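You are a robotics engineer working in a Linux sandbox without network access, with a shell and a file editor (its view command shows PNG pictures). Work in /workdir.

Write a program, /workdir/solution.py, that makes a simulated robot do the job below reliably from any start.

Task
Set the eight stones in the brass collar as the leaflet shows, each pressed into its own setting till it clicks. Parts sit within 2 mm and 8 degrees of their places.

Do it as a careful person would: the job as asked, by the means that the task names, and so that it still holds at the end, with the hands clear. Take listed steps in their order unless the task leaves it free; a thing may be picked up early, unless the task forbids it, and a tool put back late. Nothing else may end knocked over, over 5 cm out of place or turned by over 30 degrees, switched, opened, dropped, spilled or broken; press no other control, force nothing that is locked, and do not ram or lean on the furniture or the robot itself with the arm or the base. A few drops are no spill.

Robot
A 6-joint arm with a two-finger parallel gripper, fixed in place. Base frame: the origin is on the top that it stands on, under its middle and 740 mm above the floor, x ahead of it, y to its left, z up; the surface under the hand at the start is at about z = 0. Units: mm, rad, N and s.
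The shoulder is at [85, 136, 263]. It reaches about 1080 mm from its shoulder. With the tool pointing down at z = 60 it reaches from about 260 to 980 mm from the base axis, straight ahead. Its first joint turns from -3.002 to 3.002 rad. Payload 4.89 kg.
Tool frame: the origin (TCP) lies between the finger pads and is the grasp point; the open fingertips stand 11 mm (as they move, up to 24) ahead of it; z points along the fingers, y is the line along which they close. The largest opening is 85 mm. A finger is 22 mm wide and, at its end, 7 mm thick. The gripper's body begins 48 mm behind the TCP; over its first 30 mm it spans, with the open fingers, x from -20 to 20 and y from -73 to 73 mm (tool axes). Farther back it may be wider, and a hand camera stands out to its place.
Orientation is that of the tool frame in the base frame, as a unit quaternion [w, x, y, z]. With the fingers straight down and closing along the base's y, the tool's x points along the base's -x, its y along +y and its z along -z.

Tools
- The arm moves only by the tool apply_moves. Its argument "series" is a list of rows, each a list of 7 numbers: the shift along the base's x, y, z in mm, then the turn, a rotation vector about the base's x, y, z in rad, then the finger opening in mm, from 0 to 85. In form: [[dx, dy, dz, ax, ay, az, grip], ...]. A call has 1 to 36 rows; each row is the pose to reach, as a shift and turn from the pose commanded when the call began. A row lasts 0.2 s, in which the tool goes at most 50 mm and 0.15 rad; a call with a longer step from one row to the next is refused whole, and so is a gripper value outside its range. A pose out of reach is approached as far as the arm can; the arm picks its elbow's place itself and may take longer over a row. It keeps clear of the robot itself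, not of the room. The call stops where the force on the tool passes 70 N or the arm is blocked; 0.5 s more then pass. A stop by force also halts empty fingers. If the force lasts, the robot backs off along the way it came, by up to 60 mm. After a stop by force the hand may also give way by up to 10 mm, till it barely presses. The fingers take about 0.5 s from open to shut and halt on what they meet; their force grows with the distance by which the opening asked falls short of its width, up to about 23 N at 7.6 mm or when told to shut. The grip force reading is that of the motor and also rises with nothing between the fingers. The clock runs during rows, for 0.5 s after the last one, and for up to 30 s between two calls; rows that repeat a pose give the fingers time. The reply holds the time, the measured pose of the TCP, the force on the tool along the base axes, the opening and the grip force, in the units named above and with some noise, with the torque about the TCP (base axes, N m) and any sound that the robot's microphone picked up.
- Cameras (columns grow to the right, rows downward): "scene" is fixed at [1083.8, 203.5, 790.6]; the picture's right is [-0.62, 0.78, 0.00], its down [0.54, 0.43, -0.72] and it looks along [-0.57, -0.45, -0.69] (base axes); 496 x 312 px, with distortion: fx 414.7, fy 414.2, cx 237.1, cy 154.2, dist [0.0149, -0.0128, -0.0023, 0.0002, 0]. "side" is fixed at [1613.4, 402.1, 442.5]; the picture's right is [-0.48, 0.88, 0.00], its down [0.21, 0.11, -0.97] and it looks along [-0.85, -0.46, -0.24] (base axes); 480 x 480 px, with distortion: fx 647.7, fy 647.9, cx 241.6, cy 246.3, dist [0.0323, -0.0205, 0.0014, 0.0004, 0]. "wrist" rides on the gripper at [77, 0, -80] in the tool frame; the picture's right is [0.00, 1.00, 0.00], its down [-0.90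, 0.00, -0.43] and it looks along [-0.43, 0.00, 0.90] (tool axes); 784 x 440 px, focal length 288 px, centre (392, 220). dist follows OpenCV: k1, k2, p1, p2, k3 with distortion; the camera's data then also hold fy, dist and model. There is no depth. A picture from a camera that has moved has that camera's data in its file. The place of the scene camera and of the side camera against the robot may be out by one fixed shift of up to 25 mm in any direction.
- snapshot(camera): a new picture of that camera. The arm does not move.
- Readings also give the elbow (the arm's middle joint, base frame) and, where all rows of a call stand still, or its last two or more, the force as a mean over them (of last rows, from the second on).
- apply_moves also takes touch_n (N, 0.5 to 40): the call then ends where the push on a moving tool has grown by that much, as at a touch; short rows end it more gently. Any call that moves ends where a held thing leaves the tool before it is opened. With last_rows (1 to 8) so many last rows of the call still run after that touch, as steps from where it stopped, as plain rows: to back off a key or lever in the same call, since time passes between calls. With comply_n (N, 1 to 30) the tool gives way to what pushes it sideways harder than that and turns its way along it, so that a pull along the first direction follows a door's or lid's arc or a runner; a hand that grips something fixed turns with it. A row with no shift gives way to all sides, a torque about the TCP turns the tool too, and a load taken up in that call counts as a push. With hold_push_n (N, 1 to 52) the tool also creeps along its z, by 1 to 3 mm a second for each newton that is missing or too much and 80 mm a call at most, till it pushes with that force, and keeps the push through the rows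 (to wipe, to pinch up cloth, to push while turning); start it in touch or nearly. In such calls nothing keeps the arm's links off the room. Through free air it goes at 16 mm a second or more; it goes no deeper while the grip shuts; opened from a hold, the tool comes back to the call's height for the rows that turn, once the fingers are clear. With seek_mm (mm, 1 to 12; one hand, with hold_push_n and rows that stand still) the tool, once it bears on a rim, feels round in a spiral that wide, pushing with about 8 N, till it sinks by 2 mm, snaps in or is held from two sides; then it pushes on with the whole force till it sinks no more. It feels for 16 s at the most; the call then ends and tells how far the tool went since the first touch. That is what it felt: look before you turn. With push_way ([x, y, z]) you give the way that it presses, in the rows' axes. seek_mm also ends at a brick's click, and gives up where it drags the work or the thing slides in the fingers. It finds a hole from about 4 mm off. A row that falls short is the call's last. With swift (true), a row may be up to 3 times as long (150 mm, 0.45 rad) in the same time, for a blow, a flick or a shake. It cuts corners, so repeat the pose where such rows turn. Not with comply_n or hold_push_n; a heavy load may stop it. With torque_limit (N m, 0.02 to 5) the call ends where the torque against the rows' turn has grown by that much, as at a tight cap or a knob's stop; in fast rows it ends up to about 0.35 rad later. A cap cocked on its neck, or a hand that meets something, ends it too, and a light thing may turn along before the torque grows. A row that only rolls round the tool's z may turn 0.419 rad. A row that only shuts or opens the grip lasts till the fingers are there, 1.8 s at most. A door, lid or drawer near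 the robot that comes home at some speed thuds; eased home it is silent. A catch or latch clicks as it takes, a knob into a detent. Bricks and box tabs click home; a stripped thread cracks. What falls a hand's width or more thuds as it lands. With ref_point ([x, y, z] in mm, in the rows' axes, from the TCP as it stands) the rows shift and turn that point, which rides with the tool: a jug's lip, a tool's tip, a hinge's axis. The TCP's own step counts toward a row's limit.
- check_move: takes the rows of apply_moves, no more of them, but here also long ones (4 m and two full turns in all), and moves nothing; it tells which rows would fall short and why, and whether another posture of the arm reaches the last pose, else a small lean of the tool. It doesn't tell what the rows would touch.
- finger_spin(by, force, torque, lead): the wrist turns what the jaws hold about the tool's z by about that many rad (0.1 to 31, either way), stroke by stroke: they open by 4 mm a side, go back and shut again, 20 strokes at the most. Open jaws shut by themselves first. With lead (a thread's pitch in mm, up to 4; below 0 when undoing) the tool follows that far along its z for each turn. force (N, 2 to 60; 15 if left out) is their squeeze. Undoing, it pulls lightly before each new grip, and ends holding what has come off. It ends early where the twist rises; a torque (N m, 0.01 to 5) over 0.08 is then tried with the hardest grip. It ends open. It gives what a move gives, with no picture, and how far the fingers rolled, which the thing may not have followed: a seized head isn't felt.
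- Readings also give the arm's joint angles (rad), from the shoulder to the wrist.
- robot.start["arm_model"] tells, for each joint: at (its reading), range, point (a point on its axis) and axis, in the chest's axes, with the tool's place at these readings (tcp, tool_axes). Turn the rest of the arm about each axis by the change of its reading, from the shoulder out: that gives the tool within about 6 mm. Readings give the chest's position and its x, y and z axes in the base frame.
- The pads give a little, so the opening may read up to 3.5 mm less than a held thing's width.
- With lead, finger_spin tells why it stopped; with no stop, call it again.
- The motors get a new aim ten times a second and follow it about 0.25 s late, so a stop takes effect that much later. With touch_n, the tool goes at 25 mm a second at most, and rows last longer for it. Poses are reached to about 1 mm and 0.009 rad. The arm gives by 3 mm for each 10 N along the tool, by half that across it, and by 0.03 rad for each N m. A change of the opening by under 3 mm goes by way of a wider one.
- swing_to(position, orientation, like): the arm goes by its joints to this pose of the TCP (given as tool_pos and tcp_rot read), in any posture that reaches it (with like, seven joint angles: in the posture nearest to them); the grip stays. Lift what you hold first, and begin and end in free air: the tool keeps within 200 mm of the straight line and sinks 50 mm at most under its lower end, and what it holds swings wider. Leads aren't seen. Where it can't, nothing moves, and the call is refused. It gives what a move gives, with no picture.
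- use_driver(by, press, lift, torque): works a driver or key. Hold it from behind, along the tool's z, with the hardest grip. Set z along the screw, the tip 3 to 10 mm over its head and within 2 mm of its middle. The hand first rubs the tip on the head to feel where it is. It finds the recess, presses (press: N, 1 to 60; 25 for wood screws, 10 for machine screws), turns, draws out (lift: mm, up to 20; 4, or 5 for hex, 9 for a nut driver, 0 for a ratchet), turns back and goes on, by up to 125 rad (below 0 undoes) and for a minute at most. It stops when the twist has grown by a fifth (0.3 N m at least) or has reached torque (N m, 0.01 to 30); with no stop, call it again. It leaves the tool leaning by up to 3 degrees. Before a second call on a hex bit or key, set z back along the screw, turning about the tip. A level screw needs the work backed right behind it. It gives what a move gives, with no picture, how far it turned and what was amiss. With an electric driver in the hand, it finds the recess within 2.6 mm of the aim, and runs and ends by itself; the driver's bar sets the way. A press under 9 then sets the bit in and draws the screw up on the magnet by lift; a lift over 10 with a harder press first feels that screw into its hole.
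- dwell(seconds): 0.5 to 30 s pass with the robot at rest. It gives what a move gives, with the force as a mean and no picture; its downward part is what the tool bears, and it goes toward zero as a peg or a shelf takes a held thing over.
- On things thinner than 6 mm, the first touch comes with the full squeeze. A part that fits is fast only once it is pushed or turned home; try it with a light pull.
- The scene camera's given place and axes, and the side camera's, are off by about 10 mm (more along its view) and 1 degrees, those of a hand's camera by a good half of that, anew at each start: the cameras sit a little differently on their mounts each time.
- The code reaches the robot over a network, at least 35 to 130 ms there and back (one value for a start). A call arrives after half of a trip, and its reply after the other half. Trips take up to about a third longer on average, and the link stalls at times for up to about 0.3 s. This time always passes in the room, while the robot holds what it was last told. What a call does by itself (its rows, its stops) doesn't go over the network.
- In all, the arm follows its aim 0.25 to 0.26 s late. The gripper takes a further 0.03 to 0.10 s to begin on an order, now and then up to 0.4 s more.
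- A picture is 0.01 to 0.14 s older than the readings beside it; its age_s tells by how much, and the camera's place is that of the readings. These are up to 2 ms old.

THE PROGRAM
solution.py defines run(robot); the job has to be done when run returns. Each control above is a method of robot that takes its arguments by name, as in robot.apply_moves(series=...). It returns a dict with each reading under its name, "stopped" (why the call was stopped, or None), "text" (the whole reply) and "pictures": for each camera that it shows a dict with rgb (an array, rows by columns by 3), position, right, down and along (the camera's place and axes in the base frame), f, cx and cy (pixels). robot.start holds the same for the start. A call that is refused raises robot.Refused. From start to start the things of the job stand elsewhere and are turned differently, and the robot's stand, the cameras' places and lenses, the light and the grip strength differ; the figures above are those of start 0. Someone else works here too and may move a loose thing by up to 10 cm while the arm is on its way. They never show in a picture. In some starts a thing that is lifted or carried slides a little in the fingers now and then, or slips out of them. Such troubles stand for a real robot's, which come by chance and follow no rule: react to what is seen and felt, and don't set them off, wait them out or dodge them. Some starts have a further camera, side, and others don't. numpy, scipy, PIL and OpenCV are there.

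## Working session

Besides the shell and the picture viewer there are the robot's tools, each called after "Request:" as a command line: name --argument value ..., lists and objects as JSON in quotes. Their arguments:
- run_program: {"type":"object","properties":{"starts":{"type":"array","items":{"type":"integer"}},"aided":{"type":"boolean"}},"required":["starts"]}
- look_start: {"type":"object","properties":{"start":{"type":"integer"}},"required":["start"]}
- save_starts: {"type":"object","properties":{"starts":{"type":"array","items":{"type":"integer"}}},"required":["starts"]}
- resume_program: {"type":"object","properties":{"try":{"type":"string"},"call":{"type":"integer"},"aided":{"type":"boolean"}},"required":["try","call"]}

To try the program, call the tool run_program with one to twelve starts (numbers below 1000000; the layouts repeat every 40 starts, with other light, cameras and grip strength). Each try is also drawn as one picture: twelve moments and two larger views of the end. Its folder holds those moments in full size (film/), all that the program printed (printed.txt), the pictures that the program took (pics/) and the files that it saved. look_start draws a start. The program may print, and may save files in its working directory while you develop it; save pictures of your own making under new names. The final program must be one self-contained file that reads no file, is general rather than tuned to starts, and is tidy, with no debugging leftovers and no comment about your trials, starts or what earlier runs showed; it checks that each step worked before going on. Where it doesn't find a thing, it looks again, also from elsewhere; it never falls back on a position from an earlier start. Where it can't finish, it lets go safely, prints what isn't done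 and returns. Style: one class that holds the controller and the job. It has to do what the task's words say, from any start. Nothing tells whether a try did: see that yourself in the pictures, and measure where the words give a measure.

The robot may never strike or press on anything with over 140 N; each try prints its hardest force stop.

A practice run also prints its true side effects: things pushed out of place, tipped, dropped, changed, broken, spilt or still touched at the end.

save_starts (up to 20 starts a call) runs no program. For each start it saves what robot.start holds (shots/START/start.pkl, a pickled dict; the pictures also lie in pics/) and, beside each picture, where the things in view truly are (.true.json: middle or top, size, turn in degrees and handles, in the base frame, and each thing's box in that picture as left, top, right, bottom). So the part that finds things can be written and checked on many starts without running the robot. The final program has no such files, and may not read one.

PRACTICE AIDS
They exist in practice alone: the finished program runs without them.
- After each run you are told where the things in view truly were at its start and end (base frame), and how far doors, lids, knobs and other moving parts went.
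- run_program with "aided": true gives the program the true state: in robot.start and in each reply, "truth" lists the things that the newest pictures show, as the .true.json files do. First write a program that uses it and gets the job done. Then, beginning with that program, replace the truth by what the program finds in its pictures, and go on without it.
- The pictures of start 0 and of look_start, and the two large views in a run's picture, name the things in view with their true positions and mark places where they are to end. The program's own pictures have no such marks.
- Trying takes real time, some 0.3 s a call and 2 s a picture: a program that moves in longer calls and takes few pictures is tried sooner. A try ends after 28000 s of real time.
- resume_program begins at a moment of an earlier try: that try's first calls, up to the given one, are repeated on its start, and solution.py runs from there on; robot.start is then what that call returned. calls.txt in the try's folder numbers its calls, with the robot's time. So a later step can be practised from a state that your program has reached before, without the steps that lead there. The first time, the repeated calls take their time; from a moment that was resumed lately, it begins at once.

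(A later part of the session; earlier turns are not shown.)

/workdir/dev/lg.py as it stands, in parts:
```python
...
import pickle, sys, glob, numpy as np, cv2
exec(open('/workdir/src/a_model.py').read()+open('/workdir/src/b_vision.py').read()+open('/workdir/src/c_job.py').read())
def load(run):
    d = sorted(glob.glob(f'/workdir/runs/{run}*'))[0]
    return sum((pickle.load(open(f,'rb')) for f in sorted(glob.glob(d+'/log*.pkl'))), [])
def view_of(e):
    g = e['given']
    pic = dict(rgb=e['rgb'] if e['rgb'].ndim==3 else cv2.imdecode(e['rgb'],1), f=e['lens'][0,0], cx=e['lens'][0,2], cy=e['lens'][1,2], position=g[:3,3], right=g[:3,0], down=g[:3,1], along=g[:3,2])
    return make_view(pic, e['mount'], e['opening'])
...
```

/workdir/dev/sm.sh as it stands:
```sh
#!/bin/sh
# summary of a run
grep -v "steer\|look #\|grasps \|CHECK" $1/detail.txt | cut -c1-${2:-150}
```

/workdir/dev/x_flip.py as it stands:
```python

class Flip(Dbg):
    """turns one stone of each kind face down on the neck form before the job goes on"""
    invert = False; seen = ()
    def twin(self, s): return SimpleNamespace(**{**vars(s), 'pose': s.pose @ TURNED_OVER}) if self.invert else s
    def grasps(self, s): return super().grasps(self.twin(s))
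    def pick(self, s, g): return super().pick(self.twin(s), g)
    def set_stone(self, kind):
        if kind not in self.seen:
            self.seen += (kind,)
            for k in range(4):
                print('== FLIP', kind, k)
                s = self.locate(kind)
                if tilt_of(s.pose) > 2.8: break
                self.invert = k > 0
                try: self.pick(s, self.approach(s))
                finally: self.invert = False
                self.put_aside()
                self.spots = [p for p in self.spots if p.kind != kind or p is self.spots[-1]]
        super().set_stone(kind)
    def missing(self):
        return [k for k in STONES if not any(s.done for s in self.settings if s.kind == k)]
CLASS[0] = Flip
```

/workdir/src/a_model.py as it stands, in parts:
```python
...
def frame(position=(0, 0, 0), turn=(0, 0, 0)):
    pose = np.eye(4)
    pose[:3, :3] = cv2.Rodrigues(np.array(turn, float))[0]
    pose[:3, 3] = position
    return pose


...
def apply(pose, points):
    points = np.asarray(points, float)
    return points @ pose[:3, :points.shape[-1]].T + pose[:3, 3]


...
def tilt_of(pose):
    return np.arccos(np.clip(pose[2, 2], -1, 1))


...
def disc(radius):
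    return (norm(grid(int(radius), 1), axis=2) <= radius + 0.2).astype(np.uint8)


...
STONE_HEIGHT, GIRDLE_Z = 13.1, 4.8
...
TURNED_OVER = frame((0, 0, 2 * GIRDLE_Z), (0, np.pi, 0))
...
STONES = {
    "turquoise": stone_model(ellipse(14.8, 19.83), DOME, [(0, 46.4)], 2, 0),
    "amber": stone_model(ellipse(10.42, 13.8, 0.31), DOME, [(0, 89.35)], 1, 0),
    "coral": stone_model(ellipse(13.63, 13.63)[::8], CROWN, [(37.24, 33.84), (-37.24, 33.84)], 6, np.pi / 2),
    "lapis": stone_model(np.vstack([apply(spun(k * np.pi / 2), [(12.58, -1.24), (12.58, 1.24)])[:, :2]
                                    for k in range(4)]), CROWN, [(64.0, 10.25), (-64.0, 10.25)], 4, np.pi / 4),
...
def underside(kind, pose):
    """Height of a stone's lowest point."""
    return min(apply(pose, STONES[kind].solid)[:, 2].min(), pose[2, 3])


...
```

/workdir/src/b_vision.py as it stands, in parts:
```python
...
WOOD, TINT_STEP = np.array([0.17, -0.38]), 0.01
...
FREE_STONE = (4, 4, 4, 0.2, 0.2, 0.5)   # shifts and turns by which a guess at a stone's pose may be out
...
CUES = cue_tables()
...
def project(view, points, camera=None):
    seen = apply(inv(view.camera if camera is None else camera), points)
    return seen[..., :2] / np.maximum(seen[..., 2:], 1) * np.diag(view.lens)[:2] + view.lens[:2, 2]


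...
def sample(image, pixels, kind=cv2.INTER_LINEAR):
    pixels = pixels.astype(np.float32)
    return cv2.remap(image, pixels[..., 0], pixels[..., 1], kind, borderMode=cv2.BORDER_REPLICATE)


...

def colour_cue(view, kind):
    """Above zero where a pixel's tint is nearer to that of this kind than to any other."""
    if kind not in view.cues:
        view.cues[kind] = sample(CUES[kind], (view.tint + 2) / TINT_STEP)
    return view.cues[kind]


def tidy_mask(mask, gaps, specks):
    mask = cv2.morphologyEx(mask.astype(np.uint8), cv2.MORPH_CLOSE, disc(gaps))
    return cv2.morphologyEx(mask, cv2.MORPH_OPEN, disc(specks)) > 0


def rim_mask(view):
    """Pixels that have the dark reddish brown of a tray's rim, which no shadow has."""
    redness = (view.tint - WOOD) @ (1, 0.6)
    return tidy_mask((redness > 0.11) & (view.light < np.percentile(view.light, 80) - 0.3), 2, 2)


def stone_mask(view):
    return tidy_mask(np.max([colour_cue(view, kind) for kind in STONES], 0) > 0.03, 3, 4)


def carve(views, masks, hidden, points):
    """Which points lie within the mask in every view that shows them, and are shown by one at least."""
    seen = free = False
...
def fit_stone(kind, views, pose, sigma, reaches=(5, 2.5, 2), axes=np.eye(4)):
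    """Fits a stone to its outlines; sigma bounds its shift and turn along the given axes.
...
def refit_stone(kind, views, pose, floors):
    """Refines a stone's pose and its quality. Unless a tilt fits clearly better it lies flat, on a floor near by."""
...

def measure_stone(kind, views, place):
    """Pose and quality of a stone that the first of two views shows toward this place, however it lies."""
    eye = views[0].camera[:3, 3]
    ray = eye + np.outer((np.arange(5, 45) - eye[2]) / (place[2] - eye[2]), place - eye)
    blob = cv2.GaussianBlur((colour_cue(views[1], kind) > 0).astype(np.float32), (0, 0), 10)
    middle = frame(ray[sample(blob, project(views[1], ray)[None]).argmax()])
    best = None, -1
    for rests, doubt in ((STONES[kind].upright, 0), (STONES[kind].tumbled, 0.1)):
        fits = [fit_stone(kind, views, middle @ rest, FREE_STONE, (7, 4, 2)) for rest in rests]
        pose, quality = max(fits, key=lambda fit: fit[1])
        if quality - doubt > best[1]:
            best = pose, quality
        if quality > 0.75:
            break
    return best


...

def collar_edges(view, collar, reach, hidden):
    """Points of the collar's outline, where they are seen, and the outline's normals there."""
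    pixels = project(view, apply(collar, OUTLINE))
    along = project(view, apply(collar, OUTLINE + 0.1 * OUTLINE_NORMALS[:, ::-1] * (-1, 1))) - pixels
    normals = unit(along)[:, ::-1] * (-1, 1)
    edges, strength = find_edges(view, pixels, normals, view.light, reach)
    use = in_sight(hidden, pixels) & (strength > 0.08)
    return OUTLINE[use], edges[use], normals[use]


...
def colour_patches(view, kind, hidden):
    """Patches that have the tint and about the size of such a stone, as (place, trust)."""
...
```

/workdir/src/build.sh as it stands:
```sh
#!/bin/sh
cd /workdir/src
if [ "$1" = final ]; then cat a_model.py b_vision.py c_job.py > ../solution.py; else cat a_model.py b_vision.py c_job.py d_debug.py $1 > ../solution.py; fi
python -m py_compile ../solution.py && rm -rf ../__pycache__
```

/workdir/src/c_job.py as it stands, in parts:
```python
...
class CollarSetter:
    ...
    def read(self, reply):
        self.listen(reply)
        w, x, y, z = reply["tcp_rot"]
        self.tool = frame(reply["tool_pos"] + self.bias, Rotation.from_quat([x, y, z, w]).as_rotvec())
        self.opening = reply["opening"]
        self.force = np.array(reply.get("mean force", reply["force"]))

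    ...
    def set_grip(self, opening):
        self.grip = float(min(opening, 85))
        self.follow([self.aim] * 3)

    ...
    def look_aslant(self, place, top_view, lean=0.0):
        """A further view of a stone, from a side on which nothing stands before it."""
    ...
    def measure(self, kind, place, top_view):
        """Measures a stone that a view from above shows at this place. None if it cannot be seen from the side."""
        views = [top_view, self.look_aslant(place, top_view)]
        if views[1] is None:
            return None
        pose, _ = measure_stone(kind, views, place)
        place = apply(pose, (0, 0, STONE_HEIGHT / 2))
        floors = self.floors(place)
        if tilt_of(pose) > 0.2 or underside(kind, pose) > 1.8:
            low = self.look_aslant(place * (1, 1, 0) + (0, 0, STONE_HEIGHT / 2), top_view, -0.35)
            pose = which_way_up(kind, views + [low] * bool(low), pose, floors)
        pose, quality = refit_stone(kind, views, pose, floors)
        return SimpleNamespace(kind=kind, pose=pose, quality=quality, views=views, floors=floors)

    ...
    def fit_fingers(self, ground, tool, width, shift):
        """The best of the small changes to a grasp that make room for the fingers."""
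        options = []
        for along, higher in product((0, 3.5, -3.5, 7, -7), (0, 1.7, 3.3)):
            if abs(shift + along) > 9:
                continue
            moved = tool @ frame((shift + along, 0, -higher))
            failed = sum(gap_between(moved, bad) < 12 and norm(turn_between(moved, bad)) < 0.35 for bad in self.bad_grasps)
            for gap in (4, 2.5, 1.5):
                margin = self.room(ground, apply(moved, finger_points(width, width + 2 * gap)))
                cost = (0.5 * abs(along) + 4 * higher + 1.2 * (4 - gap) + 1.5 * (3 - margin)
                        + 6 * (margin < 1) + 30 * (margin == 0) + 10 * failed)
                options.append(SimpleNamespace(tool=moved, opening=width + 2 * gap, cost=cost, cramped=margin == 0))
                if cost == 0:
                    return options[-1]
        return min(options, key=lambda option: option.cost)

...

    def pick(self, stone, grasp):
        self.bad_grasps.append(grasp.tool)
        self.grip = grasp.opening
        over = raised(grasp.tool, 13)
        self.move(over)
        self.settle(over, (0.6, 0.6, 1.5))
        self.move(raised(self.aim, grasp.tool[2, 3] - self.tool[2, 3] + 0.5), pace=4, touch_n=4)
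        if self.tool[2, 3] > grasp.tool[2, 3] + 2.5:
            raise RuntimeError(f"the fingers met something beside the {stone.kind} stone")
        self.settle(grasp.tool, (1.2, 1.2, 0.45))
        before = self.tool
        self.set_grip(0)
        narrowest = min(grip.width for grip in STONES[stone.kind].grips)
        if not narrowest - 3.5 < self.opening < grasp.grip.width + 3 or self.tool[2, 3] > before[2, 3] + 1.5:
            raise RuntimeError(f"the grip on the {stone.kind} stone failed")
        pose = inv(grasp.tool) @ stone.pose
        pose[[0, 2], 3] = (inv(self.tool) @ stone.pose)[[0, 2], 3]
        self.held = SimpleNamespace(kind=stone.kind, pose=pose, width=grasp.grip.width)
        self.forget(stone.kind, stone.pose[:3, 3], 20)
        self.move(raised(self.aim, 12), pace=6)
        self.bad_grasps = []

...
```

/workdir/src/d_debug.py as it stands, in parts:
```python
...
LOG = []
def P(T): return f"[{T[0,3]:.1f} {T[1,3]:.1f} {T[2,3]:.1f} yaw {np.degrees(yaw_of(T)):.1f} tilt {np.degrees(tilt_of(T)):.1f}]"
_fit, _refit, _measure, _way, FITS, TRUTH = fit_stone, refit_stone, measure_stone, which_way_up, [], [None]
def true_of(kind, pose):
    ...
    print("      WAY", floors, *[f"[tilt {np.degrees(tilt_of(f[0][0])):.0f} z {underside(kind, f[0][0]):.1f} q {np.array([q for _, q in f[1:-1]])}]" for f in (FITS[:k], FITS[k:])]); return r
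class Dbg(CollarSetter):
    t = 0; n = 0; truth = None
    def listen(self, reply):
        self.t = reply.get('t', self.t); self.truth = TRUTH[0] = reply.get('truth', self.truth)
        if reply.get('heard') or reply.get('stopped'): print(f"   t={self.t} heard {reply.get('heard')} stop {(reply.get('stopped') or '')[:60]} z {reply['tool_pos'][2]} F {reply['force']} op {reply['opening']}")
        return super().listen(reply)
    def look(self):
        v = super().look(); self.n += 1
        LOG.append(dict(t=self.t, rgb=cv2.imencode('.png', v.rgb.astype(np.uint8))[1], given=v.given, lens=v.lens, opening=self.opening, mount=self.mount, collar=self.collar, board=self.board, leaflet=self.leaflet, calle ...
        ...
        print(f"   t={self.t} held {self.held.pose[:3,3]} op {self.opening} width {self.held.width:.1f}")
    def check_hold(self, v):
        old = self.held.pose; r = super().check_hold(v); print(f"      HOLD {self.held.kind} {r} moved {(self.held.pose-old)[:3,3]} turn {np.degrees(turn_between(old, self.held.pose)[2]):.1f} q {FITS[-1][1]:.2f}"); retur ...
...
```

```bash
cd /workdir; cp src/b_vision.py dev/b_vision_v2.py; cp src/c_job.py dev/c_job_v2.py; python3 - <<'E'
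import re
p='/workdir/src/b_vision.py'; s=open(p).read()
old=s[s.index('def colour_cue('):s.index('def rim_mask(')]
new='''def tidy_mask(mask, gaps, specks):
    mask = cv2.morphologyEx(mask.astype(np.uint8), cv2.MORPH_CLOSE, disc(gaps))
    return cv2.morphologyEx(mask, cv2.MORPH_OPEN, disc(specks)) > 0


def colour_cue(view, kind):
    """Above zero where a pixel's tint is nearer to that of this kind than to any other, or it glares amid such."""
    if kind not in view.cues:
        cue = sample(CUES[kind], (view.tint + 2) / TINT_STEP)
        mask = tidy_mask(cue > 0.03, 0, 1).astype(np.uint8)
        for contour in cv2.findContours(mask, cv2.RETR_EXTERNAL, cv2.CHAIN_APPROX_SIMPLE)[0]:
            cv2.fillConvexPoly(mask, cv2.convexHull(contour), 1)
        view.cues[kind] = np.where(mask & (view.rgb.min(2) > 130), np.maximum(cue, 0.2), cue)
    return view.cues[kind]


'''
s=s.replace(old,new)
old=s[s.index('def measure_stone('):s.index('def collar_edges(')]
new='''def stone_poses(kind, views, place):
    """Fits a stone that the first of two views shows toward this place: upright and, in doubt, also tumbled."""
    eye = views[0].camera[:3, 3]
    ray = eye + np.outer((np.arange(5, 45) - eye[2]) / (place[2] - eye[2]), place - eye)
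    blob = cv2.GaussianBlur((colour_cue(views[1], kind) > 0).astype(np.float32), (0, 0), 10)
    middle = frame(ray[sample(blob, project(views[1], ray)[None]).argmax()])
    poses = []
    for rests in (STONES[kind].upright, STONES[kind].tumbled):
        fits = [fit_stone(kind, views, middle @ rest, FREE_STONE, (7, 4, 2)) for rest in rests]
        pose, quality = max(fits, key=lambda fit: fit[1])
        poses.append(pose)
        if quality > 0.75:
            break
    return poses


def likeliest_pose(kind, views, poses, floors):
    """From above, a stone has the same outlines face down as face up; its height and a low view tell them apart."""
    def likelihood(guess):
        guess, _ = fit_stone(kind, views, guess, FREE_STONE, (4, 3, 2))
        quality = np.mean([fit_stone(kind, [view], guess, [0.02] * 6, (2,))[1] for view in (*views, views[-1])])
        bottom, tilt = underside(kind, guess) - 0.7, tilt_of(guess)
        afloat = abs(bottom - np.clip(bottom, floors.min(), floors.max()))
        doubt = 0.03 * tilt / np.pi + 0.08 * (0.4 < tilt < 2.7) + np.clip(0.1 * (afloat - 1), 0, 0.25)
        return quality - doubt, guess

    fits = [likelihood(pose @ turn) for pose in poses for turn in (np.eye(4), TURNED_OVER)]
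    return max(fits, key=lambda fit: fit[0])[1]


'''
s=s.replace(old,new); open(p,'w').write(s)

p='/workdir/src/c_job.py'; s=open(p).read()
old=s[s.index('        pose, _ = measure_stone(kind, views, place)'):s.index('        pose, quality = refit_stone(kind, views, pose, floors)\n        return SimpleN')]
new='''        poses = stone_poses(kind, views, place)
        pose, place = poses[0], apply(poses[-1], (0, 0, STONE_HEIGHT / 2))
        floors = self.floors(place)
        if len(poses) > 1 or tilt_of(pose) > 0.2 or underside(kind, pose) > 1.8:
            low = self.look_aslant(place * (1, 1, 0) + (0, 0, STONE_HEIGHT / 2), top_view, -0.35)
            pose = likeliest_pose(kind, views + [low] * bool(low), poses, floors)
'''
s=s.replace(old,new)
old=s[s.index('        before = self.tool\n        self.set_grip(0)'):s.index('        pose = inv(grasp.tool) @ stone.pose')]
new='''        if not self.squeeze(grasp.grip.width, min(grip.width for grip in STONES[stone.kind].grips)):
            raise RuntimeError(f"the grip on the {stone.kind} stone failed")
'''
s=s.replace(old,new)
s=s.replace('''    def pick(self, stone, grasp):
''','''    def squeeze(self, width, narrowest):
        """Grips gently first, since fingers that slip would wedge themselves up over a stone. Tells if they hold."""
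        height = self.tool[2, 3]

        def holding():
            return narrowest - 2 < self.opening < width + 3 and self.tool[2, 3] < height + 1.2

        self.set_grip(width - 3.5)
        while holding() and self.opening < self.grip + 2.5:
            self.set_grip(self.grip - 3.5)
        if holding():
            self.set_grip(self.opening - 9)
        return holding()

    def pick(self, stone, grasp):
''')
s=s.replace("product((0, 3.5, -3.5, 7, -7), (0, 1.7, 3.3))","product((0, 3.5, -3.5, 7, -7), (0, 1.7, 2.5))")
open(p,'w').write(s)

p='/workdir/src/d_debug.py'; s=open(p).read()
s=s.replace("fit_stone, refit_stone, measure_stone, which_way_up,","fit_stone, refit_stone, stone_poses, likeliest_pose,")
old=s[s.index('def measure_stone('):s.index('class Dbg(')]
new='''def stone_poses(kind, views, place):
    FITS.clear(); t0 = time.process_time(); r = _measure(kind, views, place)
    print(f"      MEASURE {kind}", *[f"tilt {np.degrees(tilt_of(p)):.0f} q {[q for f, q in FITS if f is p][0]:.2f}" for p in r], f"{time.process_time()-t0:.1f}s"); return r
def likeliest_pose(kind, views, poses, floors):
    FITS.clear(); r = _way(kind, views, poses, floors); k = len(views) + 2; LOG[-1]['way'] = (kind, poses, floors)
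    print("      WAY", floors, *[f"[tilt {np.degrees(tilt_of(f[0][0])):.0f} z {underside(kind, f[0][0]):.1f} q {np.array([q for _, q in f[1:-1]])}]" for f in (FITS[i:i+k] for i in range(0, len(FITS), k))]); return r
'''
s=s.replace(old,new)
s=s.replace('''    def check_hold(self, v):''','''    def set_grip(self, o):
        super().set_grip(o); print(f"        grip {o:.1f} -> {self.opening} z {self.tool[2,3]:.1f} F {self.force}")
    def check_hold(self, v):''')
open(p,'w').write(s)
E
sed -i 's/steer\\|look #/steer\\|   grip \\|look #/' dev/sm.sh; cat dev/sm.sh
cat > dev/u9.py <<'E'
"""re-measures every logged stone with the present code"""
exec(open('/workdir/dev/lg.py').read())
np.set_printoptions(suppress=True, precision=1, linewidth=220)
import sys
for run in sys.argv[1:]:
    L=load(run)
    for i,e in enumerate(L):
        if not (e['caller'].endswith('inspect') and i+1<len(L) and 'aslant' in L[i+1]['caller']): continue
        n=3 if i+2<len(L) and 'aslant' in L[i+2]['caller'] else 2
        if 'fit' not in L[i+n-1]: continue
        kind,old=L[i+n-1]['fit']; views=[view_of(x) for x in L[i:i+n]]
        c=apply(old,(0,0,6.5)); t=min([t for t in e['truth'] if kind in t['name']],key=lambda t:norm(np.array(t['centre'])-c))
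        place=min((p for p,_ in colour_patches(views[0],kind,views[0].hand)),key=lambda p:norm(p-c))
        poses=stone_poses(kind,views[:2],place); floors=L[i+n-1]['way'][2] if 'way' in L[i+n-1] else np.array([0,4.])
        pose=poses[0]; need=len(poses)>1 or tilt_of(pose)>0.2 or underside(kind,pose)>1.8
        if need: pose=likeliest_pose(kind,views,poses,floors)
        free=pose
        pose,q=refit_stone(kind,views[:2],pose,floors)
        print(run,i,kind,len(poses),need,n,'free tilt',round(np.degrees(tilt_of(free))),'z',round(underside(kind,free)-t['foot_top_z'][0],1),'q',round(q,2),'tilt',round(np.degrees(tilt_of(pose))),t['tilt'],apply(pose,(0,0,6.5))-t['centre'], 'WRONG'*int(abs(np.degrees(tilt_of(pose))-t['tilt'])>20))
E
python3 dev/u9.py 017_start2 017_start7 014_start12 014_start29 2>&1 | tail -80
```

```text
#!/bin/sh
# summary of a run
grep -v "steer\|   grip \|look #\|grasps \|CHECK" $1/detail.txt | cut -c1-${2:-150}
017_start2 10 turquoise 1 False 2 free tilt 0 z 0.2 q 0.98 tilt 0 0 [ 0.9  0.6 -0.5] 
017_start2 13 turquoise 1 True 3 free tilt 1 z 1.0 q 0.96 tilt 0 0 [ 0.1  0.2 -0.3] 
017_start2 17 turquoise 1 True 3 free tilt 2 z 0.8 q 1.0 tilt 0 0 [ 0.5  0.5 -0.3] 
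017_start2 21 turquoise 1 True 3 free tilt 2 z 0.7 q 0.99 tilt 0 0 [ 0.6  0.5 -0.3] 
017_start2 25 turquoise 1 True 3 free tilt 2 z 0.7 q 1.0 tilt 0 0 [ 0.8  0.9 -0.3] 
017_start2 30 amber 1 False 2 free tilt 0 z 0.7 q 0.91 tilt 0 0 [-0.   0.5 -0.5] 
017_start2 33 amber 1 True 3 free tilt 2 z 0.7 q 0.93 tilt 0 0 [ 1.1  0.6 -0.3] 
017_start2 37 amber 1 True 3 free tilt 1 z 1.2 q 0.97 tilt 0 0 [ 0.4  0.  -0.3] 
017_start2 41 amber 1 True 3 free tilt 1 z 1.3 q 0.97 tilt 0 0 [ 0.6  0.1 -0.3] 
017_start2 45 amber 1 True 3 free tilt 1 z 1.1 q 0.97 tilt 0 0 [ 0.3  0.9 -0.3] 
017_start2 50 coral 1 True 3 free tilt 2 z 0.8 q 0.87 tilt 0 0 [ 0.5  0.3 -0.5] 
017_start2 54 coral 1 True 3 free tilt 1 z 0.9 q 0.98 tilt 0 0 [-0.1  0.2 -0.3] 
017_start2 58 coral 1 True 3 free tilt 1 z 1.4 q 0.94 tilt 0 0 [ 0.8  0.1 -0.3] 
017_start2 62 coral 1 True 3 free tilt 3 z 1.2 q 0.9 tilt 0 0 [ 0.8  0.6 -0.3] 
017_start2 66 coral 1 True 3 free tilt 2 z 1.4 q 0.98 tilt 0 0 [ 0.8  0.8 -0.3] 
017_start2 71 lapis 1 False 2 free tilt 2 z 0.9 q 0.87 tilt 0 0 [ 0.2  0.7 -0.5] 
017_start2 74 lapis 1 True 3 free tilt 6 z -0.2 q 0.96 tilt 0 0 [ 1.   0.6 -0.3] 
017_start2 78 lapis 1 True 3 free tilt 2 z 0.9 q 0.92 tilt 0 0 [ 0.6  0.5 -0.3] 
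017_start2 83 lapis 1 True 3 free tilt 1 z 0.9 q 0.99 tilt 0 0 [ 0.7  0.7 -0.3] 
017_start2 87 lapis 1 True 3 free tilt 1 z 1.0 q 0.97 tilt 0 0 [ 0.3  1.  -0.3] 
017_start2 92 jade 1 False 2 free tilt 1 z 0.2 q 0.8 tilt 0 0 [ 0.8  0.2 -0.5] 
017_start2 95 jade 1 True 3 free tilt 2 z 1.0 q 0.93 tilt 0 0 [ 0.9  0.  -0.3] 
017_start2 99 jade 1 True 3 free tilt 2 z 0.8 q 0.92 tilt 0 0 [ 0.7 -0.2 -0.3] 
017_start2 103 jade 1 True 3 free tilt 2 z 1.3 q 0.89 tilt 0 0 [-0.1  0.3 -0.3] 
017_start2 107 jade 1 True 3 free tilt 2 z 1.2 q 0.94 tilt 0 0 [ 0.5 -0.  -0.3] 
017_start7 10 turquoise 1 False 2 free tilt 0 z 0.8 q 0.97 tilt 0 0 [ 0.4  0.3 -0.5] 
017_start7 13 turquoise 1 True 3 free tilt 1 z 1.1 q 1.0 tilt 0 0 [ 0.7 -0.1 -0.3] 
017_start7 17 turquoise 1 True 3 free tilt 1 z 0.6 q 0.99 tilt 0 0 [ 0.1  0.3 -0.3] 
017_start7 21 turquoise 1 True 3 free tilt 1 z 0.6 q 0.97 tilt 0 0 [ 0.4 -0.2 -0.3] 
017_start7 25 turquoise 1 True 3 free tilt 2 z 0.4 q 0.99 tilt 0 0 [ 0.3  0.3 -0.3] 
017_start7 30 amber 1 False 2 free tilt 1 z 1.0 q 0.98 tilt 0 0 [ 0.8  0.3 -0.5] 
017_start7 33 amber 1 True 3 free tilt 2 z 0.2 q 0.98 tilt 0 0 [ 0.2 -0.5 -0.3] 
017_start7 37 amber 1 True 3 free tilt 5 z -0.0 q 0.92 tilt 0 0 [ 1.1 -0.1 -0.3] 
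017_start7 41 amber 1 True 3 free tilt 5 z -0.1 q 0.94 tilt 0 0 [ 0.3 -0.1 -0.3] 
017_start7 45 amber 1 True 3 free tilt 5 z 0.0 q 0.81 tilt 0 0 [ 0.5  0.  -0.3] 
017_start7 50 coral 1 False 2 free tilt 0 z 0.8 q 0.93 tilt 0 0 [ 0.4  0.6 -0.5] 
017_start7 53 coral 1 True 3 free tilt 2 z 0.7 q 0.97 tilt 0 0 [ 0.3  0.5 -0.3] 
017_start7 57 coral 1 True 3 free tilt 3 z 0.1 q 0.83 tilt 0 0 [ 0.6 -0.  -0.3] 
017_start7 61 coral 2 True 3 free tilt 2 z 0.1 q 0.87 tilt 0 0 [ 0.5 -0.2 -0.3] 
017_start7 65 coral 2 True 3 free tilt 2 z 0.1 q 0.84 tilt 0 0 [ 0.4 -0.2 -0.3] 
017_start7 70 lapis 1 False 2 free tilt 1 z 0.7 q 0.93 tilt 0 0 [ 1.1 -0.2 -0.5] 
017_start7 73 lapis 1 True 3 free tilt 2 z 1.6 q 0.97 tilt 0 0 [ 0.8 -0.  -0.3] 
017_start7 77 lapis 1 True 3 free tilt 3 z 1.1 q 0.98 tilt 0 0 [ 1.  -0.3 -0.3] 
017_start7 81 lapis 1 True 3 free tilt 4 z 0.7 q 0.99 tilt 0 0 [ 0.8  0.5 -0.3] 
017_start7 85 lapis 1 True 3 free tilt 4 z 0.8 q 0.97 tilt 0 0 [ 1.4  0.2 -0.3] 
017_start7 90 jade 1 True 3 free tilt 2 z -0.0 q 0.8 tilt 0 0 [ 0.4 -0.4 -0.5] 
017_start7 94 jade 1 True 3 free tilt 1 z 0.4 q 0.8 tilt 0 0 [ 0.8  0.6 -0.5] 
017_start7 98 jade 1 True 3 free tilt 0 z 0.2 q 0.97 tilt 0 0 [ 0.5  0.3 -0.3] 
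```

```bash
cd /workdir; sed -i "s/s.pose @ TURNED_OVER/s.pose @ frame((0, 0, 13.1), (0, np.pi, 0))/" dev/x_flip.py; sh src/build.sh ../dev/x_flip.py
```

```text
(no output)
```

Request:
run_program --starts '[7]' --aided true

```text
start 7: the program ran to its end; ended at 1050 s after 1179 calls; force stops 0; side effects: none; picture: runs/018_start7/film.png
truly, at the start (base frame, mm): oval turquoise stone middle [571.0, -316.0, 7.0], turned -45.0 degrees; teardrop amber stone middle [248.0, -232.0, 7.0], turned -128.0 degrees; six-sided coral stone middle [467.0, -126.0, 7.0], turned 82.0 degrees; six-sided coral stone middle [625.0, -524.0, 11.0], turned 105.0 degrees; square lapis stone middle [566.0, -691.0, 7.0], turned 138.0 degrees; square lapis stone middle [334.0, -170.0, 7.0], turned -88.0 degrees; round jade stone middle [493.0, -415.0, 7.0], turned -111.0 degrees; round jade stone middle [271.0, -162.0, 11.0], turned 171.0 degrees; stone tray middle [263.0, -73.0, 5.0], turned 137.0 degrees; brass collar middle [387.0, -320.0, 17.0], turned 135.0 degrees
truly, at the end (base frame, mm): oval turquoise stone middle [421.0, -286.0, 23.0], turned -44.0 degrees; teardrop amber stone middle [451.0, -256.0, 23.0], turned 135.0 degrees; six-sided coral stone middle [438.0, -322.0, 23.0], turned 15.0 degrees; six-sided coral stone middle [625.0, -524.0, 11.0], turned 105.0 degrees; square lapis stone middle [350.0, -267.0, 23.0], turned -44.0 degrees; square lapis stone middle [334.0, -170.0, 7.0], turned -88.0 degrees; round jade stone middle [493.0, -415.0, 7.0], turned -111.0 degrees; round jade stone middle [428.0, -386.0, 23.0], turned -149.0 degrees; brass collar middle [388.0, -319.0, 17.0], turned 135.0 degrees; leaflet middle [237.0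, -512.0, 133.0], turned 140.0 degrees; stone tray middle [580.0, -499.0, 5.0], turned 133.0 degrees; stone tray middle [263.0, -73.0, 5.0], turned 137.0 degrees
All eight stones are set.
END t 1049.6 clicks 5 looks 157
```

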